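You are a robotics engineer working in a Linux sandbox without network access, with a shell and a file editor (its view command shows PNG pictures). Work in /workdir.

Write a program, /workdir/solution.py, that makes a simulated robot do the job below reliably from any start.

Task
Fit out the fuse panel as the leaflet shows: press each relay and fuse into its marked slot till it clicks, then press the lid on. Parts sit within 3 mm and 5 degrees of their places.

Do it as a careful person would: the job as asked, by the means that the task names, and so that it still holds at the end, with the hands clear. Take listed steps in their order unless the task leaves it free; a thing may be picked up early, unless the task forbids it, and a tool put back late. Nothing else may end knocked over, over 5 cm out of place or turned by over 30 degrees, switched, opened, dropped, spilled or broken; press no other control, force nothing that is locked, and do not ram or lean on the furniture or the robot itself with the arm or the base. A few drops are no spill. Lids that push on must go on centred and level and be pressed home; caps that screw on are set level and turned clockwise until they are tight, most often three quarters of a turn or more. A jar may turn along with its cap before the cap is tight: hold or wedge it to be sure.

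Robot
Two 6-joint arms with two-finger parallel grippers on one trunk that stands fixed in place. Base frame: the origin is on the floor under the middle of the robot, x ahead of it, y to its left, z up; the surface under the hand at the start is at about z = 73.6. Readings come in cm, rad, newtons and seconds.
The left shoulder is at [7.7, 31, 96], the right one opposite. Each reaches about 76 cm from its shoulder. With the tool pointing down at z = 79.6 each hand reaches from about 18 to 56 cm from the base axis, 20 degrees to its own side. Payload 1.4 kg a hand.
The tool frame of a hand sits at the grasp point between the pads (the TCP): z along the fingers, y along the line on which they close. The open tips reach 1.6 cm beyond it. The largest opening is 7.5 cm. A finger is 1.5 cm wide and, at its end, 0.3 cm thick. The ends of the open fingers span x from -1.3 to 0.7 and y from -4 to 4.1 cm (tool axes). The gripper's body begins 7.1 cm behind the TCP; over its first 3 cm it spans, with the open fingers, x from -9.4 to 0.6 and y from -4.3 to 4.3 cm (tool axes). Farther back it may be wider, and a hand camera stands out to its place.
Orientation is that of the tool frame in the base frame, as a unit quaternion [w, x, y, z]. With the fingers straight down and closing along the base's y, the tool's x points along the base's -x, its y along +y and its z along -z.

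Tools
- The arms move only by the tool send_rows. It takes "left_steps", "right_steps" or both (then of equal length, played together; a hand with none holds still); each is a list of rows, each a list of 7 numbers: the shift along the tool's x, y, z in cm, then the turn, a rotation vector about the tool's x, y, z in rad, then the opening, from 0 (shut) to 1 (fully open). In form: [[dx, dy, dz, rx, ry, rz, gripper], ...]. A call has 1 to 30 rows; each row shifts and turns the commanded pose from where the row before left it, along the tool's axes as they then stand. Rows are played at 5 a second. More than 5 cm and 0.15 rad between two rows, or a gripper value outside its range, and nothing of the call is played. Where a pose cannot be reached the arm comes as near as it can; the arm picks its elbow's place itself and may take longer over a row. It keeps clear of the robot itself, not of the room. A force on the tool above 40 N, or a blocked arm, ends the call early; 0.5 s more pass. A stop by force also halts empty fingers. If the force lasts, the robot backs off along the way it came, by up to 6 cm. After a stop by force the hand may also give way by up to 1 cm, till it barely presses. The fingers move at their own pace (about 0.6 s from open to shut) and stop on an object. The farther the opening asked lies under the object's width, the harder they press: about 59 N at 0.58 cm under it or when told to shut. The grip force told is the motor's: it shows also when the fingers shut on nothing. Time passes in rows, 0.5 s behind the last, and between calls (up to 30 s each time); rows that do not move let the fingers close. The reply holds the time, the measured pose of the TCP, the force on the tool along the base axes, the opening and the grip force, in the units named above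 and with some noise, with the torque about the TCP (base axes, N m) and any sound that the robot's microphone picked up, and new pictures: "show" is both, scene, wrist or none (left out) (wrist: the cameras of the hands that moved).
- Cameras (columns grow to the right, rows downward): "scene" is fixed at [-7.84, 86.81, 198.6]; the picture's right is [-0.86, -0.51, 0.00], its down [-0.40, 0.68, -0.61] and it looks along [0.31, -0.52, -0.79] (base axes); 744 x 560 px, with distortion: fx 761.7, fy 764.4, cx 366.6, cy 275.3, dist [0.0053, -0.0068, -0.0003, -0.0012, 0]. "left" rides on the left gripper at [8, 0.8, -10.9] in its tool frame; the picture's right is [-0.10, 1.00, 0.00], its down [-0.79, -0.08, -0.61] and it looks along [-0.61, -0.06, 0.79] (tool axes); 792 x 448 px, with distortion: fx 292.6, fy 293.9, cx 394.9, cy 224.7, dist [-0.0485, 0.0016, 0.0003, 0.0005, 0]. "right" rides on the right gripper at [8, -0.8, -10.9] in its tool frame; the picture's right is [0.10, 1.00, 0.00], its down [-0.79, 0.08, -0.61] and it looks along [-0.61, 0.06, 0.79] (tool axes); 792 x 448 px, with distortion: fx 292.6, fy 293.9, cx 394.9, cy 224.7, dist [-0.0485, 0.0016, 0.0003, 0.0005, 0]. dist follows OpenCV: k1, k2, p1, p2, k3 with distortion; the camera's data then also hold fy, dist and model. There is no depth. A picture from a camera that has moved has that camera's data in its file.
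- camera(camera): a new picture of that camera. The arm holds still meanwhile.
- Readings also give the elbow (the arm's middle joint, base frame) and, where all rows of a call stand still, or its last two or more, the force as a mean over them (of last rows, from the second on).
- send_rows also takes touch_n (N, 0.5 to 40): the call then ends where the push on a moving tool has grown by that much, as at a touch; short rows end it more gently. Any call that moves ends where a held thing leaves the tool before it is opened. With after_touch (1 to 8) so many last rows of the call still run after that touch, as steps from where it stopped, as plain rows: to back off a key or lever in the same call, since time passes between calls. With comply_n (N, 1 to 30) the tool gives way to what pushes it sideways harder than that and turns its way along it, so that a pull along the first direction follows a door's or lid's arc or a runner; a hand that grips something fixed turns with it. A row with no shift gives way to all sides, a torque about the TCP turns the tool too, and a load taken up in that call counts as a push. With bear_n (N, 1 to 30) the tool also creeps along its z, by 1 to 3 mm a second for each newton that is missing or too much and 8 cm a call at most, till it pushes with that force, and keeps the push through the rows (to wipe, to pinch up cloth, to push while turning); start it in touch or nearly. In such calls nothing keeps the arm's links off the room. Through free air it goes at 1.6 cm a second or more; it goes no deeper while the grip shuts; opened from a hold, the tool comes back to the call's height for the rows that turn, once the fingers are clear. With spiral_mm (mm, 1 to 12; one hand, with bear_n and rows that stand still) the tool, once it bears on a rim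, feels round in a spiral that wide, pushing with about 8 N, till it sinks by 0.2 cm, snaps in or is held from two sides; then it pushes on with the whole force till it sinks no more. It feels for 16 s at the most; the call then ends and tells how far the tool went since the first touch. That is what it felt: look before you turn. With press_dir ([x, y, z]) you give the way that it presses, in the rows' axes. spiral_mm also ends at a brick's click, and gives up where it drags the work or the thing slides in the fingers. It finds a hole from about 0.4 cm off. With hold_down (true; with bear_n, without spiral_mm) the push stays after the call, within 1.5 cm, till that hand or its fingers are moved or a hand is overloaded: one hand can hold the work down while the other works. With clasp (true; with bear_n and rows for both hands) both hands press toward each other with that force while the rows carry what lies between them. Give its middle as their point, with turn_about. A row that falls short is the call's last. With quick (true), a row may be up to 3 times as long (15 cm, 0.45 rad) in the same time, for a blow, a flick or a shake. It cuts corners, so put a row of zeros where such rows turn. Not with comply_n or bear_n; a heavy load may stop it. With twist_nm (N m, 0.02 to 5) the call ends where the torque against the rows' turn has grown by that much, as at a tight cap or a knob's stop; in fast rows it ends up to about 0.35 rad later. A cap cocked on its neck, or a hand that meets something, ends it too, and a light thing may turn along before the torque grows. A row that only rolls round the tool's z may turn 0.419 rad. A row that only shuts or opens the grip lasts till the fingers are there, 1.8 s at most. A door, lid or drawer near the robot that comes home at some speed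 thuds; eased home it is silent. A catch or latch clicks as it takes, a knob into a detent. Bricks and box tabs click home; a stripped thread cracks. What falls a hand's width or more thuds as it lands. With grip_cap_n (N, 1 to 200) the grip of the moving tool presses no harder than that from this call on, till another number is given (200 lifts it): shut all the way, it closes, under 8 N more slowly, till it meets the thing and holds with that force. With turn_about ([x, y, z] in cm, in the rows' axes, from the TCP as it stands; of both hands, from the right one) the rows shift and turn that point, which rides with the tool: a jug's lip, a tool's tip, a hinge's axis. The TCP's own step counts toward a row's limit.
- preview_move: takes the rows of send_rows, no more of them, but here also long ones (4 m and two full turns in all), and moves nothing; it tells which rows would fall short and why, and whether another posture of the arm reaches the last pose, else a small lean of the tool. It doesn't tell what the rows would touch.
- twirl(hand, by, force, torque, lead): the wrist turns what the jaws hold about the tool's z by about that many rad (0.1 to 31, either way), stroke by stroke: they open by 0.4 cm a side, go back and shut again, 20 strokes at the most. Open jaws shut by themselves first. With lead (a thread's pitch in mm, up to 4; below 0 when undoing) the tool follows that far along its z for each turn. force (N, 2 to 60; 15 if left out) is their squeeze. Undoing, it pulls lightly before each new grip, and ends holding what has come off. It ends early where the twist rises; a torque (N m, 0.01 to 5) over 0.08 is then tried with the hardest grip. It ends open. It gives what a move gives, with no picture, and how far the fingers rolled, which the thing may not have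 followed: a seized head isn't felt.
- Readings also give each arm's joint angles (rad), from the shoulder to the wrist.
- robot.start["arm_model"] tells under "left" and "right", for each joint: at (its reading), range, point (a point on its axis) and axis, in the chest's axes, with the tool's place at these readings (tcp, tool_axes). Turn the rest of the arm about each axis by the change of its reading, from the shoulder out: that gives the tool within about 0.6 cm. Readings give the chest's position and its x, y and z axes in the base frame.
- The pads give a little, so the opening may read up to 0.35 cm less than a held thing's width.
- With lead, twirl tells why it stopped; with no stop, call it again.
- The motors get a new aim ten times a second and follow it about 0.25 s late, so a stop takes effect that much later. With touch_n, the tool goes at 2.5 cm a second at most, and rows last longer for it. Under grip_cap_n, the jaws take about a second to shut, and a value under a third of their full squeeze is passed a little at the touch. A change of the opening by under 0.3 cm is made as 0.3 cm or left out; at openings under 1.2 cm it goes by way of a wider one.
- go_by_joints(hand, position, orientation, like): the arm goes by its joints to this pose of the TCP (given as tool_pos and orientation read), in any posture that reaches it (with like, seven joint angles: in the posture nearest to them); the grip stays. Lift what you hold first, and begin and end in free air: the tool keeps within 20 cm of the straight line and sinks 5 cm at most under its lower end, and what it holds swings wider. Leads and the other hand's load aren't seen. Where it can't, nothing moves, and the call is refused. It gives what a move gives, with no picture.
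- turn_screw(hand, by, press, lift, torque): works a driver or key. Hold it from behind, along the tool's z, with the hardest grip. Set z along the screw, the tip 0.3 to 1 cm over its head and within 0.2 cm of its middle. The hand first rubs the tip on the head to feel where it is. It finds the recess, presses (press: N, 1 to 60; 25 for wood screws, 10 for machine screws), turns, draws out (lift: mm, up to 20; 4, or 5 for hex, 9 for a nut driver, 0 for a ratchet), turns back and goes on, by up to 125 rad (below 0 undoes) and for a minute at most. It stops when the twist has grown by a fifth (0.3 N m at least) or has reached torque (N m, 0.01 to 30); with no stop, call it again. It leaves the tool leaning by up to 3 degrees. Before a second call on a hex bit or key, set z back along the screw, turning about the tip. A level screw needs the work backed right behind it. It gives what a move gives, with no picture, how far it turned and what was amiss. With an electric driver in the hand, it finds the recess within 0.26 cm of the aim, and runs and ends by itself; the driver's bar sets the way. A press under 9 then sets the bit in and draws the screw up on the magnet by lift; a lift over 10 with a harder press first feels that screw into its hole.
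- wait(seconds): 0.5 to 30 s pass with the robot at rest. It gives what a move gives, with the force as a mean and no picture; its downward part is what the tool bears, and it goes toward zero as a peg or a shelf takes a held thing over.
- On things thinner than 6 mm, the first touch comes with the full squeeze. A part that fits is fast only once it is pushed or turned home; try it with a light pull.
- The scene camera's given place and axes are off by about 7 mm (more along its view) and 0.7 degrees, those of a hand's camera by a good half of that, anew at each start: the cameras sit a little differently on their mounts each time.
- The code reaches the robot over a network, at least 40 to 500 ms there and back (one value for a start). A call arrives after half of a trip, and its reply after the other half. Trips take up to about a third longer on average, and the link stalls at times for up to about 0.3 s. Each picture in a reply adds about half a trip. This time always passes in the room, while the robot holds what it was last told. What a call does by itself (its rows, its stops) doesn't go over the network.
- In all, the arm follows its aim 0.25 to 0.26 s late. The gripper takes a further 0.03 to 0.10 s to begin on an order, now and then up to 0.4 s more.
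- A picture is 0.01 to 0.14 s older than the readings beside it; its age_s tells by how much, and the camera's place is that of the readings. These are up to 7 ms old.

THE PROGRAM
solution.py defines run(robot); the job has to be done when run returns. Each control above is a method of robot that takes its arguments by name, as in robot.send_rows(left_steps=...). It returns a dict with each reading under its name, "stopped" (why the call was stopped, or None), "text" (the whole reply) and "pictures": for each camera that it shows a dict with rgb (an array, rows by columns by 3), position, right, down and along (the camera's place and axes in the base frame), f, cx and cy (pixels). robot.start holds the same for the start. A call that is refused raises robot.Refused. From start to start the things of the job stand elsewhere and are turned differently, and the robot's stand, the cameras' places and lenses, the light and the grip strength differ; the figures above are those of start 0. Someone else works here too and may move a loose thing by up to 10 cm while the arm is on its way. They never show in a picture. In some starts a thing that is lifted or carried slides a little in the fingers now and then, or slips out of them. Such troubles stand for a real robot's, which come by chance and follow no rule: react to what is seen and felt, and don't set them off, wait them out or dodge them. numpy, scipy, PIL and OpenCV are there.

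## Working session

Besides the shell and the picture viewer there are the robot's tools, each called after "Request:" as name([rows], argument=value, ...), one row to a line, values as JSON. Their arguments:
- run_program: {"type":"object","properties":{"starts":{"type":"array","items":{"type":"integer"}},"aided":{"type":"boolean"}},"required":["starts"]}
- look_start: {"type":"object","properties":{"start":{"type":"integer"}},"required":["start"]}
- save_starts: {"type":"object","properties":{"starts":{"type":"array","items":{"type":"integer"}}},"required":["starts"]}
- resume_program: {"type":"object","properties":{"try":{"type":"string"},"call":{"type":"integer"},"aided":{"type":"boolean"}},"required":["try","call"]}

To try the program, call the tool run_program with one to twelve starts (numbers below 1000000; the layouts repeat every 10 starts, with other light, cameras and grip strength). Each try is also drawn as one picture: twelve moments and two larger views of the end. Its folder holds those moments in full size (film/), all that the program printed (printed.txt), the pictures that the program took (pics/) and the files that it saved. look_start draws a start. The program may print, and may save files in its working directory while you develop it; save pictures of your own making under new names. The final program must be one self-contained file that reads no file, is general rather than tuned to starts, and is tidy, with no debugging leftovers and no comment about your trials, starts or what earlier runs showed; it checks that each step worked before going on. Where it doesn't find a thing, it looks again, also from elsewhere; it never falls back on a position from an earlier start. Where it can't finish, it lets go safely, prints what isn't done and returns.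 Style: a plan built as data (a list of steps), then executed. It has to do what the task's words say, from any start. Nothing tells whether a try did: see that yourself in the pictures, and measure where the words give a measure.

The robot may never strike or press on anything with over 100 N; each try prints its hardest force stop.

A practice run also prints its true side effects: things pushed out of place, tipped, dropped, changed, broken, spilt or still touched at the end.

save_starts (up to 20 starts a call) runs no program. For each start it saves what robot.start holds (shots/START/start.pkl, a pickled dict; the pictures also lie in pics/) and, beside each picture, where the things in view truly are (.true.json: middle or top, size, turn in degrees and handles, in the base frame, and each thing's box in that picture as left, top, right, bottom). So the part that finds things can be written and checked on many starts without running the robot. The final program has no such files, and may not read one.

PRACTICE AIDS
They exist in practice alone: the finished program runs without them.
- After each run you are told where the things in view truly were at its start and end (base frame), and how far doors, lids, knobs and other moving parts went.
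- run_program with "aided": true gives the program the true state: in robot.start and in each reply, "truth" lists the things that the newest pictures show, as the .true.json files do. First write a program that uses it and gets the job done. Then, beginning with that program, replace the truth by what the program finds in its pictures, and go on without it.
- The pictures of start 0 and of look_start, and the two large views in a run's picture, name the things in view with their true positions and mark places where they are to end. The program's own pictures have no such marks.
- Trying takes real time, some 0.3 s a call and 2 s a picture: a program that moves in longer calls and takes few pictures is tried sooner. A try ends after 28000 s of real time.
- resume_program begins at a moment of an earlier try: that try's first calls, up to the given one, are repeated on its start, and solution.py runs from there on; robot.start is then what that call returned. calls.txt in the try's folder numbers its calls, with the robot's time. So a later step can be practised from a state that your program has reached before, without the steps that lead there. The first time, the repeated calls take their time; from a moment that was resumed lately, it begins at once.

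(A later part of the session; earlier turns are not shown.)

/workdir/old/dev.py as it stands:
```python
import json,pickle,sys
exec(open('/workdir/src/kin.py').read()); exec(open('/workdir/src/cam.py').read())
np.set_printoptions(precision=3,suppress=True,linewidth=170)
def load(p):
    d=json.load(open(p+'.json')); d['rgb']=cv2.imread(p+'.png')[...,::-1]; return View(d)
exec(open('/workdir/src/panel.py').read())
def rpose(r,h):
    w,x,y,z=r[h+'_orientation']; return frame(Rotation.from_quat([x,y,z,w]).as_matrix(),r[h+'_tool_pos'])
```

Request:
run_program(starts=[6,16,9,19,45,20,4,14,57,12], aided=true)

```text
start 6: the program ran to its end; ended at 53 s after 22 calls; force stops 0; side effects: none; picture: runs/024_start6/film.png
truly, at the start (base frame, cm): relay middle [28.8, -45.6, 74.6], turned -131.0 degrees; relay middle [28.6, -55.7, 74.6], turned 110.0 degrees; relay middle [33.6, -34.0, 74.6], turned 7.0 degrees; relay middle [28.0, -63.8, 74.6], turned 160.0 degrees; relay middle [39.4, -66.1, 74.6], turned -1.0 degrees; maxi fuse middle [36.2, -11.8, 73.7], turned -8.0 degrees; maxi fuse middle [36.9, -3.6, 73.7], turned 18.0 degrees; maxi fuse middle [56.8, 29.6, 73.7], turned -10.0 degrees; maxi fuse middle [66.7, -12.7, 73.7], turned 34.0 degrees; maxi fuse middle [71.3, 1.7, 73.7], turned 132.0 degrees; maxi fuse middle [60.7, -2.3, 73.7], turned 91.0 degrees; maxi fuse middle [59.5, -28.4, 73.7], turned 101.0 degrees; maxi fuse middle [62.5, 3.9, 73.7], turned 96.0 degrees; maxi fuse middle [45.6, 23.8, 73.7], turned -117.0 degrees; maxi fuse middle [47.0, -2.1, 73.7], turned 79.0 degrees; fuse panel lid middle [61.5, -50.8, 76.7], turned -5.0 degrees
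truly, at the end (base frame, cm): relay middle [28.8, -45.6, 74.6], turned -131.0 degrees; relay middle [28.6, -55.7, 74.6], turned 110.0 degrees; relay middle [33.6, -34.0, 74.6], turned 7.0 degrees; relay middle [28.0, -63.8, 74.6], turned 160.0 degrees; relay middle [39.4, -66.1, 74.6], turned -1.0 degrees; maxi fuse middle [36.2, -11.8, 73.7], turned -8.0 degrees; maxi fuse middle [36.9, -3.6, 73.7], turned 18.0 degrees; maxi fuse middle [56.8, 29.6, 73.7], turned -10.0 degrees; maxi fuse middle [66.7, -12.7, 73.7], turned 34.0 degrees; maxi fuse middle [71.3, 1.7, 73.7], turned 132.0 degrees; maxi fuse middle [60.7, -2.3, 73.7], turned 91.0 degrees; maxi fuse middle [59.5, -28.4, 73.7], turned 101.0 degrees; maxi fuse middle [62.5, 3.9, 73.7], turned 96.0 degrees; maxi fuse middle [45.6, 23.8, 73.7], turned -117.0 degrees; maxi fuse middle [47.0, -2.1, 73.7], turned 79.0 degrees; fuse panel lid middle [50.6, -20.5, 79.5], turned 83.0 degrees

start 16: the program ran to its end; ended at 205 s after 64 calls; force stops 0; side effects: none; picture: runs/024_start16/film.png
truly, at the start (base frame, cm): relay middle [32.7, -15.8, 75.7], turned -131.0 degrees; relay middle [32.5, -25.9, 75.7], turned 110.0 degrees; relay middle [37.5, -4.2, 75.7], turned 7.0 degrees; relay middle [31.9, -34.0, 75.7], turned 160.0 degrees; relay middle [43.3, -36.3, 75.7], turned -1.0 degrees; maxi fuse middle [40.1, 17.9, 74.7], turned -8.0 degrees; maxi fuse middle [40.8, 26.1, 74.7], turned 18.0 degrees; maxi fuse middle [60.6, 59.3, 74.7], turned -10.0 degrees; maxi fuse middle [70.5, 17.1, 74.7], turned 34.0 degrees; maxi fuse middle [75.1, 31.5, 74.7], turned 132.0 degrees; maxi fuse middle [64.6, 27.5, 74.7], turned 91.0 degrees; maxi fuse middle [63.3, 1.4, 74.7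], turned 101.0 degrees; maxi fuse middle [66.4, 33.6, 74.7], turned 96.0 degrees; maxi fuse middle [49.4, 53.6, 74.7], turned -117.0 degrees; maxi fuse middle [50.8, 27.7, 74.7], turned 79.0 degrees; fuse panel lid middle [65.4, -21.1, 77.8], turned -5.0 degrees
truly, at the end (base frame, cm): relay middle [32.7, -15.8, 75.7], turned -131.0 degrees; relay middle [32.5, -25.9, 75.7], turned 110.0 degrees; relay middle [37.5, -4.2, 75.7], turned 7.0 degrees; relay middle [31.9, -34.0, 75.7], turned 160.0 degrees; relay middle [43.3, -36.3, 75.7], turned -1.0 degrees; maxi fuse middle [40.1, 17.9, 74.7], turned -8.0 degrees; maxi fuse middle [40.8, 26.1, 74.7], turned 18.0 degrees; maxi fuse middle [60.6, 59.3, 74.7], turned -10.0 degrees; maxi fuse middle [70.5, 17.1, 74.7], turned 34.0 degrees; maxi fuse middle [75.1, 31.5, 74.7], turned 132.0 degrees; maxi fuse middle [64.6, 27.5, 74.7], turned 91.0 degrees; maxi fuse middle [63.3, 1.4, 74.7], turned 101.0 degrees; maxi fuse middle [66.4, 33.6, 74.7], turned 96.0 degrees; maxi fuse middle [49.4, 53.6, 74.7], turned -117.0 degrees; maxi fuse middle [50.8, 27.7, 74.7], turned 79.0 degrees; fuse panel lid middle [54.4, 9.3, 80.6], turned 82.0 degrees

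start 9: the program ran to its end; ended at 185 s after 68 calls; force stops 0; side effects: none; picture: runs/024_start9/film.png
truly, at the start (base frame, cm): relay middle [31.6, -24.8, 75.3], turned 26.0 degrees; relay middle [64.6, 3.5, 75.3], turned 136.0 degrees; relay middle [56.8, -25.8, 75.3], turned 13.0 degrees; relay middle [63.5, 12.2, 75.3], turned -8.0 degrees; relay middle [37.0, -5.9, 75.3], turned 15.0 degrees; maxi fuse middle [28.5, 11.9, 74.3], turned 128.0 degrees; maxi fuse middle [59.7, 19.2, 74.3], turned -169.0 degrees; maxi fuse middle [56.9, 37.5, 74.3], turned -80.0 degrees; maxi fuse middle [30.7, 18.5, 74.3], turned 99.0 degrees; maxi fuse middle [33.8, 4.4, 74.3], turned -55.0 degrees; maxi fuse middle [30.9, 26.2, 74.3], turned 153.0 degrees; maxi fuse middle [29.8, 40.0, 74.3], turned 160.0 degrees; maxi fuse middle [49.7, 46.9, 74.3], turned 19.0 degrees; maxi fuse middle [60.8, 26.7, 74.3], turned 68.0 degrees; maxi fuse middle [35.8, 13.4, 74.3], turned 39.0 degrees; fuse panel lid middle [74.8, -26.0, 77.4], turned -142.0 degrees
truly, at the end (base frame, cm): relay middle [31.6, -24.8, 75.3], turned 26.0 degrees; relay middle [64.6, 3.5, 75.3], turned 136.0 degrees; relay middle [56.8, -25.8, 75.3], turned 13.0 degrees; relay middle [63.5, 12.2, 75.3], turned -8.0 degrees; relay middle [37.0, -5.9, 75.3], turned 15.0 degrees; maxi fuse middle [28.5, 11.9, 74.3], turned 128.0 degrees; maxi fuse middle [59.7, 19.2, 74.3], turned -169.0 degrees; maxi fuse middle [56.9, 37.5, 74.3], turned -80.0 degrees; maxi fuse middle [30.7, 18.5, 74.3], turned 99.0 degrees; maxi fuse middle [33.8, 4.4, 74.3], turned -55.0 degrees; maxi fuse middle [30.9, 26.2, 74.3], turned 153.0 degrees; maxi fuse middle [29.8, 40.0, 74.3], turned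 160.0 degrees; maxi fuse middle [49.7, 46.9, 74.3], turned 19.0 degrees; maxi fuse middle [60.8, 26.7, 74.3], turned 68.0 degrees; maxi fuse middle [35.8, 13.4, 74.3], turned 39.0 degrees; fuse panel lid middle [49.3, 8.1, 80.2], turned -79.0 degrees

start 19: the program ran to its end; ended at 133 s after 40 calls; force stops 0; side effects: none; picture: runs/024_start19/film.png
truly, at the start (base frame, cm): relay middle [35.5, -18.9, 75.6], turned 26.0 degrees; relay middle [68.5, 9.4, 75.6], turned 136.0 degrees; relay middle [60.8, -19.9, 75.6], turned 13.0 degrees; relay middle [67.4, 18.1, 75.6], turned -8.0 degrees; relay middle [40.9, 0.0, 75.6], turned 15.0 degrees; maxi fuse middle [32.4, 17.8, 74.6], turned 128.0 degrees; maxi fuse middle [63.6, 25.0, 74.6], turned -169.0 degrees; maxi fuse middle [60.8, 43.4, 74.6], turned -80.0 degrees; maxi fuse middle [34.7, 24.4, 74.6], turned 99.0 degrees; maxi fuse middle [37.7, 10.3, 74.6], turned -55.0 degrees; maxi fuse middle [34.8, 32.1, 74.6], turned 153.0 degrees; maxi fuse middle [33.7, 45.8, 74.6], turned 160.0 degrees; maxi fuse middle [53.6, 52.8, 74.6], turned 19.0 degrees; maxi fuse middle [64.7, 32.5, 74.6], turned 68.0 degrees; maxi fuse middle [39.8, 19.3, 74.6], turned 39.0 degrees; fuse panel lid middle [78.8, -20.2, 77.7], turned -142.0 degrees
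truly, at the end (base frame, cm): relay middle [35.5, -18.9, 75.6], turned 26.0 degrees; relay middle [68.5, 9.4, 75.6], turned 136.0 degrees; relay middle [60.8, -19.9, 75.6], turned 13.0 degrees; relay middle [67.4, 18.1, 75.6], turned -8.0 degrees; relay middle [40.9, 0.0, 75.6], turned 15.0 degrees; maxi fuse middle [63.6, 25.0, 74.6], turned -169.0 degrees; maxi fuse middle [60.8, 43.4, 74.6], turned -80.0 degrees; maxi fuse middle [34.7, 24.4, 74.6], turned 99.0 degrees; maxi fuse middle [34.8, 32.1, 74.6], turned 153.0 degrees; maxi fuse middle [33.7, 45.8, 74.6], turned 160.0 degrees; maxi fuse middle [53.6, 52.8, 74.6], turned 19.0 degrees; maxi fuse middle [64.7, 32.5, 74.6], turned 68.0 degrees; maxi fuse middle [39.8, 19.3, 74.6], turned 39.0 degrees; fuse panel lid middle [53.2, 14.0, 80.5], turned -79.0 degrees; fuse stand middle [45.9, 43.1, 75.1], turned -79.0 degrees

start 45: the program ran to its end; ended at 57 s after 24 calls; force stops 0; side effects: none; picture: runs/024_start45/film.png
truly, at the start (base frame, cm): relay middle [53.2, -70.4, 76.1], turned -41.0 degrees; relay middle [40.2, -20.2, 76.1], turned 137.0 degrees; relay middle [31.2, -32.9, 76.1], turned -51.0 degrees; relay middle [66.9, -31.8, 76.1], turned 171.0 degrees; relay middle [47.2, -33.7, 76.4], turned -91.0 degrees; maxi fuse middle [42.6, -14.0, 75.1], turned -68.0 degrees; maxi fuse middle [39.6, -31.4, 75.1], turned 126.0 degrees; maxi fuse middle [41.5, -5.9, 75.1], turned -174.0 degrees; maxi fuse middle [66.2, -2.4, 75.1], turned 17.0 degrees; maxi fuse middle [61.7, 3.5, 75.1], turned 71.0 degrees; maxi fuse middle [36.3, 6.6, 75.1], turned 51.0 degrees; maxi fuse middle [55.3, -3.0, 75.1], turned 61.0 degrees; maxi fuse middle [65.8, -10.3, 75.1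], turned -5.0 degrees; maxi fuse middle [73.1, 12.6, 75.1], turned -104.0 degrees; maxi fuse middle [63.0, 12.9, 75.1], turned -44.0 degrees; fuse panel lid middle [58.5, -47.9, 78.2], turned -89.0 degrees
truly, at the end (base frame, cm): relay middle [53.2, -70.4, 76.1], turned -41.0 degrees; relay middle [40.2, -20.2, 76.1], turned 137.0 degrees; relay middle [31.2, -32.9, 76.1], turned -51.0 degrees; relay middle [66.9, -31.8, 76.1], turned 171.0 degrees; relay middle [47.2, -33.7, 76.4], turned -91.0 degrees; maxi fuse middle [42.6, -14.0, 75.1], turned -68.0 degrees; maxi fuse middle [39.6, -31.4, 75.1], turned 126.0 degrees; maxi fuse middle [41.5, -5.9, 75.1], turned -174.0 degrees; maxi fuse middle [66.2, -2.4, 75.1], turned 17.0 degrees; maxi fuse middle [61.7, 3.5, 75.1], turned 71.0 degrees; maxi fuse middle [36.3, 6.6, 75.1], turned 51.0 degrees; maxi fuse middle [55.3, -3.0, 75.1], turned 61.0 degrees; maxi fuse middle [65.8, -10.3, 75.1], turned -5.0 degrees; maxi fuse middle [73.1, 12.6, 75.1], turned -104.0 degrees; maxi fuse middle [63.0, 12.9, 75.1], turned -44.0 degrees; fuse panel lid middle [54.8, -18.9, 81.0], turned -91.0 degrees

start 20: the program ran to its end; ended at 93 s after 35 calls; force stops 0; side effects: none; picture: runs/024_start20/film.png
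truly, at the start (base frame, cm): relay middle [39.7, -37.4, 76.2], turned 27.0 degrees; relay middle [57.3, -38.9, 76.2], turned 147.0 degrees; relay middle [35.1, -19.0, 76.2], turned 5.0 degrees; relay middle [36.6, -58.9, 76.2], turned 79.0 degrees; relay middle [28.4, -37.3, 76.2], turned 34.0 degrees; maxi fuse middle [35.6, 13.7, 75.2], turned -39.0 degrees; maxi fuse middle [65.3, -20.5, 75.2], turned 76.0 degrees; maxi fuse middle [38.3, 21.3, 75.2], turned 20.0 degrees; maxi fuse middle [57.6, 9.0, 75.2], turned 12.0 degrees; maxi fuse middle [33.3, 8.0, 75.2], turned 89.0 degrees; maxi fuse middle [64.8, 3.6, 75.2], turned 125.0 degrees; maxi fuse middle [67.3, -4.5, 75.2], turned -127.0 degrees; maxi fuse middle [35.6, -8.5, 75.2], turned 99.0 degrees; maxi fuse middle [58.9, 23.2, 75.2], turned 10.0 degrees; maxi fuse middle [40.4, 28.1, 75.2], turned 60.0 degrees; fuse panel lid middle [74.1, -56.0, 78.3], turned 52.0 degrees
truly, at the end (base frame, cm): relay middle [39.7, -37.4, 76.2], turned 27.0 degrees; relay middle [57.3, -38.9, 76.2], turned 147.0 degrees; relay middle [35.1, -19.0, 76.2], turned 5.0 degrees; relay middle [36.6, -58.9, 76.2], turned 79.0 degrees; relay middle [28.4, -37.3, 76.2], turned 34.0 degrees; maxi fuse middle [35.6, 13.7, 75.2], turned -39.0 degrees; maxi fuse middle [65.3, -20.5, 75.2], turned 76.0 degrees; maxi fuse middle [38.3, 21.3, 75.2], turned 20.0 degrees; maxi fuse middle [57.6, 9.0, 75.2], turned 12.0 degrees; maxi fuse middle [33.3, 8.0, 75.2], turned 89.0 degrees; maxi fuse middle [64.8, 3.6, 75.2], turned 125.0 degrees; maxi fuse middle [67.3, -4.5, 75.2], turned -127.0 degrees; maxi fuse middle [35.6, -8.5, 75.2], turned 99.0 degrees; maxi fuse middle [58.9, 23.2, 75.2], turned 10.0 degrees; maxi fuse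 middle [40.4, 28.1, 75.2], turned 60.0 degrees; fuse panel lid middle [53.2, -17.1, 81.1], turned 96.0 degrees

start 4: the program ran to its end; ended at 120 s after 54 calls; force stops 0; side effects: none; picture: runs/024_start4/film.png
truly, at the start (base frame, cm): relay middle [74.2, 29.6, 76.1], turned -105.0 degrees; relay middle [51.9, 49.5, 76.1], turned 136.0 degrees; relay middle [44.0, 44.1, 76.4], turned -16.0 degrees; relay middle [29.4, 37.7, 76.1], turned -78.0 degrees; maxi fuse middle [18.9, 74.8, 75.2], turned -83.0 degrees; maxi fuse middle [37.5, 39.0, 75.2], turned -123.0 degrees; maxi fuse middle [24.2, 42.0, 75.2], turned 34.0 degrees; maxi fuse middle [1.8, 49.7, 75.2], turned -70.0 degrees; maxi fuse middle [39.1, 69.1, 75.2], turned 49.0 degrees; maxi fuse middle [12.4, 47.0, 75.2], turned 8.0 degrees; maxi fuse middle [19.6, 89.3, 75.2], turned -7.0 degrees; maxi fuse middle [11.7, 91.0, 75.2], turned -58.0 degrees; maxi fuse middle [14.5, 53.9, 75.2], turned 158.0 degrees; maxi fuse middle [20.7, 48.5, 75.2], turned -114.0 degrees; fuse panel lid middle [75.6, 50.1, 78.2], turned -5.0 degrees; fuse stand middle [6.4, 69.3, 75.6], turned -30.0 degrees
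truly, at the end (base frame, cm): relay middle [74.2, 29.6, 76.1], turned -105.0 degrees; relay middle [51.9, 49.5, 76.1], turned 136.0 degrees; relay middle [44.0, 44.1, 76.4], turned -16.0 degrees; relay middle [50.2, 22.4, 76.1], turned 98.0 degrees; relay middle [29.4, 37.7, 76.1], turned -78.0 degrees; maxi fuse middle [18.9, 74.8, 75.2], turned -83.0 degrees; maxi fuse middle [37.5, 39.0, 75.2], turned -123.0 degrees; maxi fuse middle [24.2, 42.0, 75.2], turned 34.0 degrees; maxi fuse middle [1.8, 49.7, 75.2], turned -70.0 degrees; maxi fuse middle [39.1, 69.1, 75.2], turned 49.0 degrees; maxi fuse middle [12.4, 47.0, 75.2], turned 8.0 degrees; maxi fuse middle [19.6, 89.3, 75.2], turned -7.0 degrees; maxi fuse middle [11.7, 91.0, 75.2], turned -58.0 degrees; maxi fuse middle [14.5, 53.9, 75.2], turned 158.0 degrees; maxi fuse middle [20.7, 48.5, 75.2], turned -114.0 degrees; fuse panel lid middle [33.1, 55.5, 81.1], turned -30.0 degrees

start 14: the program ran to its end; ended at 172 s after 61 calls; force stops 0; side effects: none; picture: runs/024_start14/film.png
truly, at the start (base frame, cm): relay middle [61.2, -24.4, 75.5], turned -150.0 degrees; relay middle [59.5, 5.4, 75.5], turned 91.0 degrees; relay middle [50.1, 7.2, 75.8], turned -61.0 degrees; relay middle [39.1, -12.5, 75.5], turned 53.0 degrees; relay middle [35.3, 13.0, 75.5], turned -123.0 degrees; maxi fuse middle [54.0, 46.6, 74.6], turned -128.0 degrees; maxi fuse middle [41.9, 8.2, 74.6], turned -168.0 degrees; maxi fuse middle [34.6, 19.7, 74.6], turned -11.0 degrees; maxi fuse middle [24.1, 41.0, 74.6], turned -115.0 degrees; maxi fuse middle [64.3, 28.3, 74.6], turned 4.0 degrees; maxi fuse middle [29.7, 31.6, 74.6], turned -37.0 degrees; maxi fuse middle [64.8, 56.4, 74.6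], turned -52.0 degrees; maxi fuse middle [60.3, 63.2, 74.6], turned -103.0 degrees; maxi fuse middle [36.1, 34.9, 74.6], turned 113.0 degrees; maxi fuse middle [36.7, 26.8, 74.6], turned -159.0 degrees; fuse panel lid middle [76.7, -10.9, 77.6], turned -50.0 degrees
truly, at the end (base frame, cm): relay middle [61.2, -24.4, 75.5], turned -150.0 degrees; relay middle [59.5, 5.4, 75.5], turned 91.0 degrees; relay middle [50.1, 7.2, 75.8], turned -61.0 degrees; relay middle [39.1, -12.5, 75.5], turned 53.0 degrees; relay middle [35.3, 13.0, 75.5], turned -123.0 degrees; maxi fuse middle [54.0, 46.6, 74.6], turned -128.0 degrees; maxi fuse middle [41.9, 8.2, 74.6], turned -168.0 degrees; maxi fuse middle [34.6, 19.7, 74.6], turned -11.0 degrees; maxi fuse middle [64.3, 28.3, 74.6], turned 4.0 degrees; maxi fuse middle [29.7, 31.6, 74.6], turned -37.0 degrees; maxi fuse middle [64.8, 56.4, 74.6], turned -52.0 degrees; maxi fuse middle [60.3, 63.2, 74.6], turned -103.0 degrees; maxi fuse middle [36.7, 26.8, 74.6], turned -159.0 degrees; fuse panel lid middle [50.4, 23.0, 80.5], turned -75.0 degrees; fuse stand middle [41.3, 51.6, 75.0], turned -75.0 degrees

start 57: the program ran to its end; ended at 149 s after 55 calls; force stops 1, the hardest at 86 N; side effects: none; picture: runs/024_start57/film.png
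truly, at the start (base frame, cm): relay middle [54.0, -10.2, 76.1], turned 97.0 degrees; relay middle [49.1, -32.9, 76.1], turned 173.0 degrees; relay middle [47.4, -24.4, 76.1], turned 0.0 degrees; relay middle [62.6, -45.4, 76.1], turned -142.0 degrees; relay middle [53.9, 4.0, 76.1], turned -126.0 degrees; maxi fuse middle [53.4, 16.8, 75.2], turned 148.0 degrees; maxi fuse middle [53.3, 46.3, 75.2], turned -29.0 degrees; maxi fuse middle [74.5, 41.3, 75.2], turned 107.0 degrees; maxi fuse middle [41.1, 18.3, 75.2], turned 20.0 degrees; maxi fuse middle [54.6, -2.1, 75.2], turned 26.0 degrees; maxi fuse middle [69.9, 21.4, 75.2], turned 74.0 degrees; maxi fuse middle [51.0, 27.2, 75.2], turned 117.0 degrees; maxi fuse middle [69.6, 47.4, 75.2], turned 157.0 degrees; maxi fuse middle [78.3, 11.8, 75.2], turned 62.0 degrees; maxi fuse middle [42.4, 12.7, 75.2], turned 58.0 degrees; fuse panel lid middle [79.2, -31.8, 78.2], turned -67.0 degrees
truly, at the end (base frame, cm): relay middle [54.0, -10.2, 76.1], turned 97.0 degrees; relay middle [49.1, -32.9, 76.1], turned 173.0 degrees; relay middle [47.4, -24.4, 76.1], turned 0.0 degrees; relay middle [62.6, -45.4, 76.1], turned -142.0 degrees; relay middle [53.9, 4.0, 76.1], turned -126.0 degrees; maxi fuse middle [53.4, 16.8, 75.2], turned 148.0 degrees; maxi fuse middle [53.3, 46.3, 75.2], turned -29.0 degrees; maxi fuse middle [74.5, 41.3, 75.2], turned 107.0 degrees; maxi fuse middle [41.1, 18.3, 75.2], turned 20.0 degrees; maxi fuse middle [54.6, -2.1, 75.2], turned 26.0 degrees; maxi fuse middle [69.9, 21.4, 75.2], turned 74.0 degrees; maxi fuse middle [51.0, 27.2, 75.2], turned 117.0 degrees; maxi fuse middle [69.6, 47.4, 75.2], turned 157.0 degrees; maxi fuse middle [78.3, 11.8, 75.2], turned 62.0 degrees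; fuse panel lid middle [66.9, 1.5, 81.1], turned -81.0 degrees

start 12: the program ran to its end; ended at 29 s after 7 calls; force stops 0; side effects: none; picture: runs/024_start12/film.png
truly, at the start (base frame, cm): relay middle [45.0, -19.6, 76.4], turned -12.0 degrees; relay middle [63.4, -12.4, 76.6], turned -88.0 degrees; relay middle [46.3, -29.2, 76.4], turned -85.0 degrees; relay middle [50.6, 3.6, 76.4], turned 49.0 degrees; relay middle [47.3, -3.3, 76.4], turned -63.0 degrees; maxi fuse middle [82.2, -4.0, 75.4], turned -4.0 degrees; maxi fuse middle [69.7, 19.4, 75.4], turned 167.0 degrees; maxi fuse middle [85.7, 32.3, 75.4], turned -97.0 degrees; maxi fuse middle [76.1, 27.5, 75.4], turned 154.0 degrees; maxi fuse middle [52.7, 11.6, 75.4], turned 102.0 degrees; maxi fuse middle [41.7, 10.3, 75.4], turned 3.0 degrees; maxi fuse middle [78.4, 14.1, 75.4], turned -16.0 degrees; maxi fuse middle [56.0, 19.4, 75.4], turned 96.0 degrees; maxi fuse middle [76.0, 22.1, 75.4], turned 175.0 degrees; maxi fuse middle [41.9, 44.1, 75.4], turned -27.0 degrees; fuse panel lid middle [79.0, -29.8, 78.5], turned 96.0 degrees
truly, at the end (base frame, cm): relay middle [45.0, -19.6, 76.4], turned -12.0 degrees; relay middle [63.4, -12.4, 76.6], turned -88.0 degrees; relay middle [46.3, -29.2, 76.4], turned -85.0 degrees; relay middle [50.6, 3.6, 76.4], turned 49.0 degrees; relay middle [47.3, -3.3, 76.4], turned -63.0 degrees; maxi fuse middle [82.2, -4.0, 75.4], turned -4.0 degrees; maxi fuse middle [69.7, 19.4, 75.4], turned 167.0 degrees; maxi fuse middle [85.7, 32.3, 75.4], turned -97.0 degrees; maxi fuse middle [76.1, 27.5, 75.4], turned 154.0 degrees; maxi fuse middle [52.7, 11.6, 75.4], turned 102.0 degrees; maxi fuse middle [41.7, 10.3,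 75.4], turned 3.0 degrees; maxi fuse middle [78.4, 14.1, 75.4], turned -16.0 degrees; maxi fuse middle [56.0, 19.4, 75.4], turned 96.0 degrees; maxi fuse middle [76.0, 22.1, 75.4], turned 175.0 degrees; maxi fuse middle [41.9, 44.1, 75.4], turned -27.0 degrees; fuse panel lid middle [79.0, -29.8, 78.5], turned 96.0 degrees
Not done: press the lid on (the left arm has no free way).
Not done: take the hands away (the left arm has no free way).
```

```bash
cd /workdir; for s in 6 16 9 19 45 20 4 14 57 12; do echo "== $s"; grep -E "MOVE|SETBACK|!!|SLID|END|NOT" runs/024_start$s/log.txt | cut -c1-170 | uniq -f2 | head -14; done
```

```text
== 6
[0 0s] MOVE fit lid right 0.6 lean 53 53 X [ 60.58 -50.08  76.02] [ 49.78 -19.96  78.82] rest 0
[17 41s]   !! None ['heard: snap']
[22 53s] END real 53 cpu 1 MB 298
== 16
[6 26s] MOVE drag lid left 13.8 lean 29 29  [80.98 -2.87 77.11] [73.91 -9.94 77.11] rest 0
[19 83s] MOVE drag lid right 4.1 lean 11 11 X [ 64.02 -20.17  77.11] [ 54.02 -20.17  77.11] rest 0
[32 126s] MOVE carry lid right 3.8 lean 53 53 X [ 56.13 -20.96  77.11] [ 60.   -40.    77.11] rest 0
[44 154s] MOVE fit lid right 1.6 lean 53 53 X [ 59.64 -40.07  77.11] [53.44  9.79 79.91] rest 0
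[59 192s]   !! None ['heard: snap']
[64 205s] END real 176 cpu 6 MB 314
== 9
[9 38s] MOVE drag lid right 5.3 lean 37 37  [ 75.43 -24.3   76.57] [ 65.54 -34.2   76.57] rest 0
[21 82s] MOVE fit lid right 0.7 lean 53 53  [ 66.18 -32.59  76.57] [49.3   9.23 79.37] rest 0
[29 102s]   SLID [0.52 0.   0.35] [1.15]
[35 114s] MOVE fit lid right 0.7 lean 53 53  [ 66.09 -32.22  76.57] [49.3   9.23 79.37] rest 0
[43 130s]   SLID [ 0.33 -0.04  0.22] [1.15]
[49 142s] MOVE fit lid right 0.7 lean 53 53  [ 66.14 -32.16  76.57] [49.3   9.23 79.37] rest 0
[63 173s]   !! None ['heard: snap']
[68 185s] END real 173 cpu 7 MB 305
== 19
[9 39s] MOVE drag lid right 6.2 lean 17 17  [ 78.91 -18.03  76.9 ] [ 69.01 -27.93  76.9 ] rest 0
[21 84s] MOVE fit lid right 2.9 lean 57 57  [ 69.23 -25.94  76.9 ] [53.09 15.19 79.7 ] rest 0
[35 120s]   !! None ['heard: snap']
[40 133s] END real 118 cpu 5 MB 304
== 45
[4 15s] MOVE fit lid right 0.4 lean 48 48  [ 57.93 -48.45  77.36] [ 55.12 -19.79  80.16] rest 0
[19 47s]   !! None ['heard: snap']
[24 57s] END real 56 cpu 2 MB 309
== 20
[0 0s] MOVE drag lid right 4.9 lean 20 20 X [ 73.56 -55.37  77.56] [ 60.03 -59.    77.56] rest 0
[13 40s] MOVE fit lid right 0.5 lean 53 53  [ 60.81 -58.84  77.56] [ 53.16 -16.85  80.36] rest 0
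[30 80s]   !! None ['heard: snap']
[35 92s] END real 94 cpu 2 MB 304
== 4
[7 26s] MOVE drag lid left 5.2 lean 37 37 X [74.22 50.42 77.6 ] [65.56 45.42 77.6 ] rest 0
[9 34s] SETBACK the lid is not where it was
[14 47s] MOVE fit lid left 3.5 lean 61 61 X [74.48 44.66 77.6 ] [32.21 55.68 80.4 ] rest 0
[25 66s]   SLID [ 0.02 -0.04  0.01] [1.15]
[31 78s] MOVE fit lid left 3.3 lean 61 61 X [74.19 44.85 77.6 ] [32.21 55.68 80.4 ] rest 0
[49 111s]   !! None ['heard: snap']
[54 120s] END real 117 cpu 4 MB 314
== 14
[5 21s] MOVE drag lid right 6.1 lean 20 20 X [ 76.12 -10.27  77.05] [ 67.46 -15.27  77.05] rest 0
[8 33s] SETBACK the lid is not where it was
[13 47s] MOVE drag lid right 6.1 lean 20 20  [ 76.08 -10.1   77.05] [ 67.42 -15.1   77.05] rest 0
[25 86s] MOVE carry lid right 4.6 lean 57 57  [ 69.06 -12.1   77.05] [ 38.   -28.    77.05] rest 0
[38 118s] MOVE fit lid left 0.8 lean 53 53 X [ 37.83 -28.1   77.05] [49.88 23.4  79.85] rest 0
[56 162s]   !! None ['heard: snap']
[61 172s] END real 155 cpu 7 MB 307
== 57
[4 15s] MOVE drag lid right 16.8 lean 25 25 X [ 79.65 -30.34  77.41] [ 77.06 -20.68  77.41] rest 0
[17 54s] MOVE drag lid right 17.1 lean 25 25 X [ 79.47 -29.49  77.41] [ 77.22 -25.6   77.41] rest 0
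[22 70s]   !! stopped in row 14 (right hand): the force on the tool passed its limit at 86 N (the readings are from after the stop); the commanded pose is now the measure
[23 70s] SETBACK the right arm stopped: stopped in row 14 (right hand): the force on the tool passed its limit at 86 N (the readings are from after the stop); the command
[25 73s] MOVE drag lid right 11.7 lean 25 25 X [ 79.58 -29.86  77.41] [ 76.08 -23.8   77.41] rest 0
[36 104s] MOVE fit lid right 4.4 lean 61 61  [ 75.83 -25.06  77.41] [67.02  2.85 80.21] rest 0
[50 137s]   !! None ['heard: snap']
[55 149s] END real 127 cpu 6 MB 305
== 12
[0 0s] SETBACK the left arm has no free way
[7 28s] MOVE fit lid right 5.1 lean 61 61  [ 77.49 -33.16  77.62] [66.71 -0.47 80.42] rest 0
[7 28s] SETBACK the left arm has no free way
[7 28s] MOVE fit lid right 7.1 lean 61 61  [ 77.49 -33.16  77.62] [66.71 -0.47 80.42] rest 0
[7 28s] SETBACK the left arm has no free way
[7 28s] MOVE drag lid right 9.0 lean 25 25 X [ 77.49 -33.16  77.62] [ 70.42 -40.23  77.62] rest 0
[7 28s] SETBACK the left arm has no free way
[7 28s] MOVE drag lid right 9.0 lean 25 25 X [ 77.49 -33.16  77.62] [ 70.42 -40.23  77.62] rest 0
[7 28s] SETBACK the left arm has no free way
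[7 28s] MOVE drag lid right 9.1 lean 25 25 X [ 77.49 -33.16  77.62] [ 70.42 -40.23  77.62] rest 0
[7 28s] SETBACK the left arm has no free way
[7 28s] MOVE fit lid right 9.1 lean 61 61  [ 77.49 -33.16  77.62] [66.71 -0.47 80.42] rest 0
[7 28s] SETBACK the left arm has no free way
[7 28s] MOVE drag lid right 9.1 lean 25 25 X [ 77.49 -33.16  77.62] [ 70.42 -40.23  77.62] rest 0
```

```bash
cd /workdir && cut -c1-260 runs/024_start57/log.txt | head -40; cat calls.py; python3 calls.py 024_start57 5 26
```

```text
[0 0s] STEP 20 press the lid on
[4 15s]   spot 50 A [0.83 2.26 0.37] [74.18 42.93 75.36] 0
[4 15s] MOVE drag lid right 16.8 lean 25 25 X [ 79.65 -30.34  77.41] [ 77.06 -20.68  77.41] rest 0
[7 27s]     snap 6  [ 0.04 -0.26 -0.    0.01  0.01 -0.09] 0.52
[10 32s]     settled [-0.12  0.06  0.03 -0.21 -0.03  0.1 ]
[17 54s]   spot lid [0.7  1.19 0.06] [ 79.47 -29.49  77.41] 0
[17 54s] MOVE drag lid right 17.1 lean 25 25 X [ 79.47 -29.49  77.41] [ 77.22 -25.6   77.41] rest 0
[19 63s]     snap 18  [-0.05 -0.38  0.    0.02  0.   -0.63] 0.60
[20 64s]     settled [ 0.03  0.09 -0.03 -0.07 -0.27 -0.11]
[22 70s]   !! stopped in row 14 (right hand): the force on the tool passed its limit at 86 N (the readings are from after the stop); the commanded pose is now the measured one ['stopped in row 14 (right hand): the force on the tool passed its limit at 86 N (th
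[23 70s] SETBACK the right arm stopped: stopped in row 14 (right hand): the force on the tool passed its limit at 86 N (the readings are from after the stop); the commanded pose is now the measured one
[25 73s] MOVE drag lid right 11.7 lean 25 25 X [ 79.58 -29.86  77.41] [ 76.08 -23.8   77.41] rest 0
[27 80s]     snap 26  [ 0.12  0.49 -0.   -0.02 -0.   -0.02] 0.74
[29 83s]     settled [0.14 0.   0.04 0.04 0.04 0.29]
[36 104s]   spot lid [0.71 1.25 0.04] [ 75.83 -25.06  77.41] 0
[36 104s] MOVE fit lid right 4.4 lean 61 61  [ 75.83 -25.06  77.41] [67.02  2.85 80.21] rest 0
[38 110s]     snap 37  [ 0.05 -0.22  0.   -0.01 -0.    0.51] 0.49
[40 114s]     settled [ 0.13 -0.03 -0.06  0.13  0.15  0.18]
[43 119s]   picked 5.94 [ 0.13  0.    0.09  0.   -0.15  0.  ]
[47 128s]     settled [ 0.74  0.04  0.15 -0.15  0.79 -0.46]
[48 135s]   rub [-0.41  0.05] ([66.9, 1.5, 81.2], -81.0, 0)
[49 136s]   bear 8.0 0.29 [-0.14  0.08 -0.26 -0.05  0.94  0.47] [5.6, 2.1, 10.3] ([66.9, 1.6, 81.2], -81.0, 0)
[50 137s]   !! None ['heard: snap']
[50 137s]   bear 13.0 0.23 [-0.32  0.07 -0.62 -0.18  1.04  0.85] [10.0, 4.4, 10.3] ([66.9, 1.5, 81.1], -81.0, 0)
[51 138s]   bear 4 0.04 [ 0.07  0.21 -0.2   0.23 -0.08  0.67] [-11.7, -8.4, 5.7] ([66.9, 1.5, 81.1], -81.0, 0)
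[52 140s]   bear 0.5 0.12 [ 0.12  0.21  0.09  0.38 -0.25  0.54] [14.9, 9.0, -2.4] ([66.9, 1.5, 81.1], -81.0, 0)
[54 143s] STEP 21 take the hands away
[55 149s] END real 127 cpu 6 MB 305
"""calls.py run from to"""
from dev import *
d=pickle.load(open(f'/workdir/runs/{sys.argv[1]}/log.pkl','rb'))
for c in range(int(sys.argv[2]),int(sys.argv[3])+1):
    kw,r=d['calls'][c-1]; n=kw.get('hand') or ('left' if 'left_steps' in kw else 'right'); p=np.array(r[n+'_tool_pos'])
    T=[t for t in r.get('truth',[]) if t['name'] in('relay','maxi fuse','fuse panel lid')]
    t=min(T,key=lambda t:length(t['centre']-p),default=None)
    print(c,n[0],len(kw.get(n+'_steps',[])),p,r[n+'_wrist_force'],r[n+'_width'],r[n+'_grip_force'],t and (t['centre'],t['yaw'],t['tilt']))
5 l 13 [ 18.62  45.11 102.87] [1.4, 0.3, 1.3] 7.5 0.1 ([53.3, 46.3, 75.2], -29.0, 90)
6 r 29 [ 70.77 -26.3   84.19] [-0.4, -0.7, 1.5] 0.0 43.6 ([79.2, -31.8, 78.2], -67.0, 0)
7 r 0 [ 70.72 -26.18  83.86] [-2.8, -0.3, 0.0] 0.0 43.4 ([79.2, -31.8, 78.2], -67.0, 0)
8 r 6 [ 70.63 -25.93  80.52] [-3.7, -1.3, 1.0] 0.0 43.6 ([79.2, -31.8, 78.2], -67.0, 0)
9 r 4 [ 71.16 -25.83  81.33] [8.2, 0.6, -3.9] 0.0 43.9 ([79.2, -31.8, 78.2], -67.0, 0)
10 r 4 [ 70.86 -26.03  80.89] [0.6, 0.9, 0.4] 0.0 44.3 ([79.2, -31.8, 78.2], -67.0, 0)
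11 r 4 [ 70.25 -26.19  80.06] [6.3, 0.4, 4.5] 0.0 44.0 ([79.2, -31.8, 78.2], -67.0, 0)
12 r 28 [ 64.5  -16.14  75.57] [-2.8, -1.0, 4.9] 0.0 43.8 ([54.0, -10.2, 76.1], 97.0, 90)
13 r 2 [ 64.6  -16.48  75.62] [-8.4, -2.0, 3.9] 0.0 43.8 ([54.0, -10.2, 76.1], 97.0, 90)
14 r 6 [ 64.67 -16.45  79.01] [0.4, 0.8, -0.5] 0.0 44.2 ([54.0, -10.2, 76.1], 97.0, 90)
15 r 11 [ 57.26 -31.43  90.39] [-2.9, -0.9, -0.8] 7.5 0.0 ([49.1, -32.9, 76.1], 173.0, 90)
16 r 18 [ 60.75 -16.85  94.24] [2.7, -0.5, 0.1] 7.5 0.0 ([54.0, -10.2, 76.1], 97.0, 90)
17 r 18 [ 53.38 -26.48  87.93] [-8.3, 2.4, 0.1] 7.5 0.0 ([47.4, -24.4, 76.1], 0.0, 90)
18 r 30 [ 70.9  -25.1   84.28] [0.2, -1.0, 2.0] 0.0 42.1 ([79.1, -31.2, 78.2], -68.0, 0)
19 r 0 [ 70.91 -25.11  84.23] [0.0, -0.9, 0.8] 0.0 41.1 ([79.1, -31.2, 78.2], -68.0, 0)
20 r 6 [ 70.82 -25.09  80.89] [-0.6, -0.7, 1.9] 0.0 41.6 ([79.1, -31.2, 78.2], -68.0, 0)
21 r 4 [ 70.35 -25.29  79.96] [-10.3, -1.1, 7.3] 0.0 41.5 ([79.1, -31.2, 78.2], -68.0, 0)
22 r 17 [ 66.21 -21.28  77.2 ] [2.5, 0.6, -1.9] 0.0 0.0 ([78.9, -31.0, 78.2], -68.0, 0)
23 r 0 [ 66.16 -21.2   77.13] [3.1, -1.0, -1.6] 0.0 0.1 ([78.9, -31.0, 78.2], -68.0, 0)
24 r 1 [ 66.18 -21.28  77.14] [-0.3, -0.5, -0.3] 0.0 0.0 ([78.9, -31.0, 78.2], -68.0, 0)
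25 r 6 [ 66.23 -21.4   82.09] [2.0, 1.2, -1.4] 0.0 0.0 ([78.9, -31.0, 78.2], -68.0, 0)
26 r 25 [ 71.12 -26.07  84.04] [10.4, -0.4, -1.3] 0.0 0.0 ([78.9, -31.0, 78.2], -68.0, 0)
```

```bash
cd /workdir && cut -c1-260 runs/024_start12/log.txt | head -12; cat dev.py; cat src/84_finding.py
```

```text
[0 0s] STEP 20 press the lid on
[0 0s] SETBACK the left arm has no free way
[4 17s]   spot 30 A [0.81 2.18 0.37] [79.1  10.09 75.57] 0
[7 28s]   spot 50 A [0.8  1.85 0.14] [86.87 28.49 75.57] 0
[7 28s] MOVE fit lid right 5.1 lean 61 61  [ 77.49 -33.16  77.62] [66.71 -0.47 80.42] rest 0
[7 28s] SETBACK the left arm has no free way
[7 28s] MOVE fit lid right 7.1 lean 61 61  [ 77.49 -33.16  77.62] [66.71 -0.47 80.42] rest 0
[7 28s] SETBACK the left arm has no free way
[7 28s] MOVE drag lid right 9.0 lean 25 25 X [ 77.49 -33.16  77.62] [ 70.42 -40.23  77.62] rest 0
[7 28s] SETBACK the left arm has no free way
[7 28s] MOVE drag lid right 9.0 lean 25 25 X [ 77.49 -33.16  77.62] [ 70.42 -40.23  77.62] rest 0
[7 28s] SETBACK the left arm has no free way
import os
os.environ['OMP_NUM_THREADS']=os.environ['OPENBLAS_NUM_THREADS']='1'
import json,pickle,sys,glob,time
for f in sorted(glob.glob('/workdir/src/[0-9]*.py')): exec(compile(open(f).read(),f,'exec'))
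np.set_printoptions(precision=2,suppress=True,linewidth=200)
def picture(p):
    d=json.load(open(p+'.json')); d['rgb']=cv2.imread(p+'.png')[...,::-1]; return d
class Fake:
    def __init__(s,start): s.start=start
def shot(n): return Fake(pickle.load(open(f'/workdir/shots/{n}/start.pkl','rb')))
def tile(ims,cols,out='/workdir/v/m.png'):
    h=max(i.shape[0] for i in ims);w=max(i.shape[1] for i in ims)
    M=np.zeros(((len(ims)+cols-1)//cols*h,cols*w,3),np.uint8)
    for k,i in enumerate(ims): M[k//cols*h:k//cols*h+i.shape[0],k%cols*w:k%cols*w+i.shape[1]]=np.clip(i if i.ndim==3 else i[...,None],0,255)
    cv2.imwrite(out,M[...,::-1])
def load(run, cls=None):
    """Rebuilds the observer and all views of a run."""
    d=pickle.load(open(f'/workdir/runs/{run}/log.pkl','rb'))
    o=(cls or Observer)(Fake(d['start'])); o.d=d; o.run=run
    fs=sorted((f for f in glob.glob(f'/workdir/runs/{run}/pics/*.png') if 'scene' not in f),key=lambda f:(int(f.split('/')[-1].split('_')[0]),f))
    k=-1;last=None
    for rec in d['views']:
        if (rec['call'],rec['arm'])!=last:
            k+=1;last=rec['call'],rec['arm']
            pos=(d['calls'][rec['call']-1][1] if rec['call'] else d['start'])[rec['arm']+'_tool_pos']
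            def ok(f):
                j=json.load(open(f[:-4]+'.json')); return rec['arm'] in f and length((camera_pose(j)@inverse(o.arms[rec['arm']=='right'].nominal_mount))[:3,3]-pos)<.1
            while k<len(fs) and not ok(fs[k]): k+=1
        rec['file']=fs[k][:-4] if k<len(fs) else None
    return o
def view(o,rec,own=True):
    a=o.arms[rec['arm']=='right']; a.trail=rec['trail']; a.width=rec['width']
    if own and len(rec['errors'])==len(USUAL_ERRORS): a.adopt(rec['errors'])
    v=View(picture(rec['file']),a); v.call=rec['call']; v.rec=rec
    return v
def truth(o,upto=None):
    T={}
    for r in [o.d['start']]+[c[1] for c in o.d['calls'][:upto]]:
        for t in r.get('truth',[]): T[(t['name'],*t['centre'])]=t
    return list(T.values())
def calibrated(run,cls=None):
    G,E=pickle.load(open('/workdir/v/calib.pkl','rb'))[run]
    o=load(run,cls)
    for a,e in zip(o.arms,E): a.adopt(e)
    o.views=[view(o,r,False) for r in o.d['views']]
    o.panel=Thing('panel',PANEL,G); o.bench.things.append(o.panel); o.bench.level=G[2,3]-4; o.bench.chart(o.views)
    return o
def draw(v,things,im=None,sc=1):
    im=cv2.resize(v.rgb,None,fx=sc,fy=sc,interpolation=cv2.INTER_CUBIC) if im is None else im
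    for t in things:
        for box in apply(t.pose,t.shape.corners):
            if apply(inverse(v.pose),box)[:,2].min()<2: continue
            p=(v.project(box)+.5)*sc-.5
            for i in range(8):
                for b in (1,2,4):
                    if not i&b: cv2.line(im,tuple((p[i]*16).astype(int).tolist()),tuple((p[i|b]*16).astype(int).tolist()),(255,0,255),1,cv2.LINE_AA,4)
    return im
def true_pose(t):
    y=np.radians(t['yaw']); c=np.array(t['centre'],float)
    if t['name']=='maxi fuse': y+=np.pi/2
    if t['name'] in('maxi fuse','relay'): c-=.6*heading(y)
    return c,y
def stocked(run,cls=None):
    o=calibrated(run,cls); S=[PANEL,FUSE,RELAY,LID,*STANDS]
    o.bench.things=[o.panel]+[Thing(k,[s for s in S if np.allclose(s.half,b[0,1],atol=.15)][0],p) for k,b,p in pickle.load(open('/workdir/v/stock.pkl','rb'))[run][1:]]
    o.bench.chart(o.views); return o
def crop(v,t,size=160,cm=7,lines=True):
    c=v.project(t.place); r=cm/2*v.lens[0,0]/apply(inverse(v.pose),t.place)[2]; sc=size/2/r
    w=copy(v); A=np.array([[sc,0,size/2-sc*c[0]],[0,sc,size/2-sc*c[1]],[0,0,1]]); w.lens=A@v.lens; w.rgb=cv2.warpAffine(v.rgb,A[:2],(size,size),flags=cv2.INTER_CUBIC)
    return draw(w,[t] if lines else [])
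def state(path):
    """A Worker saved by a dev run."""
    import re
    S=re.search(r'start(\d+)|cache/(\d+)',path); S=S.group(1) or S.group(2)
    N=dict(PANEL=PANEL,FUSE=FUSE,RELAY=RELAY,LID=LID,S0=STANDS[0],S1=STANDS[1],robot=ROBOT)
    class L(pickle.Unpickler):
        def persistent_load(s,k): return PanelPrint(LEAFLET) if k=='marks' else N[k] if k in N else globals()[k]
    return L(open(glob.glob(path)[0],'rb')).load()[1]
def surveyed(run):
    """The Worker after take_stock, with the survey's views."""
    W=state(f'runs/{run}/state4_*.pkl'); n=int(glob.glob(f'runs/{run}/state4_*.pkl')[0].split('_')[-1][:-4])
    o=load(run); o.arms=W.arms; W.o=o
    W.views=[view(o,r,False) for r in o.d['views'] if r['call']<=n]
    return W
def save(W,path):
    N=dict(PANEL=PANEL,FUSE=FUSE,RELAY=RELAY,LID=LID,S0=STANDS[0],S1=STANDS[1],robot=W.robot)
    class Sv(pickle.Pickler):
        def persistent_id(s,o):
            if o is ROBOT: return 'robot'
            if isinstance(o,PanelPrint): return 'marks'
            if isinstance(o,Shape): return next((k for k,v in N.items() if v is o),None)
            if isinstance(o,type) and o.__module__==Arm.__module__: return o.__name__
    Sv(open(path,'wb')).dump((4,W))
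ROBOT=Fake(None)
# ---------------------------------------------------------------- finding things

SURE_MATCH = 1.6


@dataclass
class Match:
    """How well the colour fits, how well everything does, and how clear it is which way the blades point."""

    colour: float
    overall: float
    clarity: float
    pose: np.ndarray


class Finder(Observer):
    """Keeps track of where the loose things are."""

    def hidden(self, thing, view, pose=None):
        """The share of the thing's grip that other things hide in the view."""
        middle, half = thing.shape.grip
        corners = apply(thing.pose if pose is None else pose, middle + 0.8 * CORNERS * half)
        rays = np.linspace(corners, view.pose[:3, 3], 60)
        heights = look_up(self.bench.heights([other for other in self.bench.things if other is not thing]), rays)
        return np.any(rays[..., 2] < self.bench.level + heights, axis=0).mean()

    def best_views(self, views, thing, pose):
        def worth(view):
            ray = (view.pose - pose)[:3, 3]
            shown = sample(view.clear, view.project(pose[:3, 3] + CORNERS * [2, 2, 1])).mean()
            return shown and (shown * (1 - 0.9 * self.hidden(thing, view, pose))) ** 3 * ray[2] ** 2 / length(ray) ** 4

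        return [view for view in sorted(views, key=worth, reverse=True)[:5] if worth(view) > 0]

    def spot(self, thing, views, area, rest):
        """The best match for the thing, resting in that way, within an area of the bench."""
        shape = thing.shape
        half = np.abs(rest[:3, :3]) @ shape.half
        score, centre, yaw = best_rectangle(self.bench.overlay(views, thing.kind, rest[2, 3] + half[2]) * area, half[:2])
        ground = level_pose(yaw, [*centre, self.bench.level])
        views = self.best_views(views, thing, ground @ rest)
        turns = level_pose(np.arange(0, 4, 1 if shape is RELAY else 2) * np.pi / 2) @ rest
        evidence = 0.1 * (length(rotvec(inverse(thing.pose) @ ground @ turns)) < np.pi / 4)
        steps, shares = [np.zeros(6)], [0.05]
        for view in views:
            pose, share = snap(view, shape.body, ground @ rest, level_spread(rest))
            steps.append(difference(ground, pose @ inverse(rest)) * [1, 1, 0, 0, 0, 1])
            shares.append(share)
            evidence += [share * blade_evidence(view, shape, pose @ inverse(rest) @ turn) for turn in turns]
        pose = nudge(ground, np.average(steps, axis=0, weights=np.square(shares))) @ turns[evidence.argmax()]
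        agreement = sum(snap(view, shape.body, pose, level_spread(pose, 0, 0), 0.2)[1] for view in views) / max(len(views), 1)
        second, first = np.sort(evidence)[-2:] / (sum(shares) + 0.5)
        return Match(score, score + agreement + first, first - second, pose)

    def identify(self, thing, views, area, rests, levels=(0,)):
        """The best convincing match for the thing in the area, on the tops at those levels where nothing else lies."""
        others = self.bench.heights([other for other in self.bench.things if other not in (thing, self.panel)])
        others = np.maximum(others, PANEL_HEIGHT * (self.bench.heights([self.panel]) > PANEL_HEIGHT / 2))
        small, matches = thing.small, []
        area = area & (self.bench.inland > 0) & (small * self.bench.fixed == 0)
        for level, rest in product(levels, rests):
            vacant = area & (np.abs(others - level) < 0.1)
            for _ in range(3 if small else 1):
                match = self.spot(thing, views, vacant, raised(rest, level))
                if match.colour > 0.4 and match.overall > 1.2 * small + 0.3 * (level > 0):
                    match.overall += 0.15 * (rest[2, :3] @ thing.pose[2, :3] > 0.9) - 0.3 * (level > 0)
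                    matches.append(match)
                if match.colour < 0.4 or match.overall > SURE_MATCH:
                    break
                vacant &= fill_hull(blank_map(), cells(apply(match.pose, thing.shape.corners[0])), 1) == 0
        return max(matches, key=lambda match: match.overall, default=None)

    def take_stock(self):
        self.bench.things = [self.panel]
        large = [("stand", shape) for shape in STANDS] + [("lid", LID)]
        for stock in large, [(kind, shape_of(kind)) for row in LEAFLET[::-1] for kind in row]:
            missing = [Thing(kind, shape, self.panel.pose) for kind, shape in stock]
            for again in (False, True, True):
                if again and missing:
                    self.fill_gaps()
                for thing in list(missing):
                    match = self.identify(thing, self.views, self.bench.top, thing.shape.rests[:1])
                    if match:
                        thing.pose = match.pose
                        thing.lost = thing.small and (match.clarity < 0.1 or match.overall < SURE_MATCH)
                        self.bench.things.append(thing)
                        missing.remove(thing)
            self.bench.chart(self.views)
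        pale = [thing for thing in self.bench.things if thing.kind in ("FAN", "MAIN")]
        for thing, kind in zip(sorted(pale, key=self.whiteness), sorted(thing.kind for thing in pale)):
            thing.kind = kind
        self.views = []

    def whiteness(self, thing):
        top = thing.place + grid([-0.6, 0, 0.6], [-0.6, 0, 0.6], [1.4])
        colours = [np.median(sample(view.rgb, view.project(top)), axis=0) / view.brightness
                   for view in self.best_views(self.views, thing, thing.pose)]
        return np.median([green * ((red + 0.1) / (blue + 0.1)) ** 4 for red, green, blue in colours])

    def refine(self, thing, view, reach):
        """Corrects the thing's pose from a close picture; tells whether the picture agrees with it."""
        if self.hidden(thing, view) > 0.3:
            return True
        spread = level_spread(thing.pose, 0.5, 0.03) if thing.shape is LID else level_spread(thing.pose)
        pose, share = snap(view, thing.shape.grip, thing.pose, spread, reach)
        agrees = share > (0.2 if thing.shape is LID else 0.33)
        if thing.shape is FUSE and share < 0.6:
            crosswise = frame(rot(np.pi / 2 * UP) @ pose[:3, :3], pose[:3, 3])
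            agrees &= snap(view, thing.shape.grip, crosswise, spread, reach)[1] < share + 0.1
        if agrees:
            turn = rot(rotvec(pose @ inverse(thing.pose)) * UP)
            thing.pose = frame(turn @ thing.pose[:3, :3], [*pose[:2, 3], thing.place[2]])
        return agrees

    def confirm(self, thing, view):
        if not self.refine(thing, view, 0.8) and not thing.vouched:
            thing.lost = True
            raise Setback(f"the {thing.kind} is not where it was")
        thing.vouched = False

    def search(self, thing):
        """Looks for a thing round its last place, then all over the bench. A thing that is not found is forgotten."""
        around = thing.place * [1, 1, 0] + grid(np.arange(-12, 13, 3), np.arange(-12, 13, 3), [self.bench.level])
        near = fill_hull(blank_map(), cells(around + length(thing.shape.half) * np.sign(around - thing.place)), 1) > 0
        tops = [0] if thing.shape is LID else [0, 2 * STANDS[0].half[2], PANEL_HEIGHT, 2 * LID.half[2]]
        rounds, views = [(self.bench_points(), 9, self.bench.top, tops)], []
        if thing in self.bench.things:
            rounds.insert(0, (around, 3, near, [0]))
        for points, count, area, levels in rounds:
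            views += self.scan(points, count, (12, 30))
            match = self.identify(thing, views, area, thing.shape.rests, levels)
            if match:
                break
        self.bench.things = [other for other in self.bench.things if other is not thing]
        if match:
            thing.vouched = length(match.pose[:3, 3] - thing.place) < 0.7
            thing.pose, thing.lost = match.pose, False
            self.bench.things.append(thing)
```

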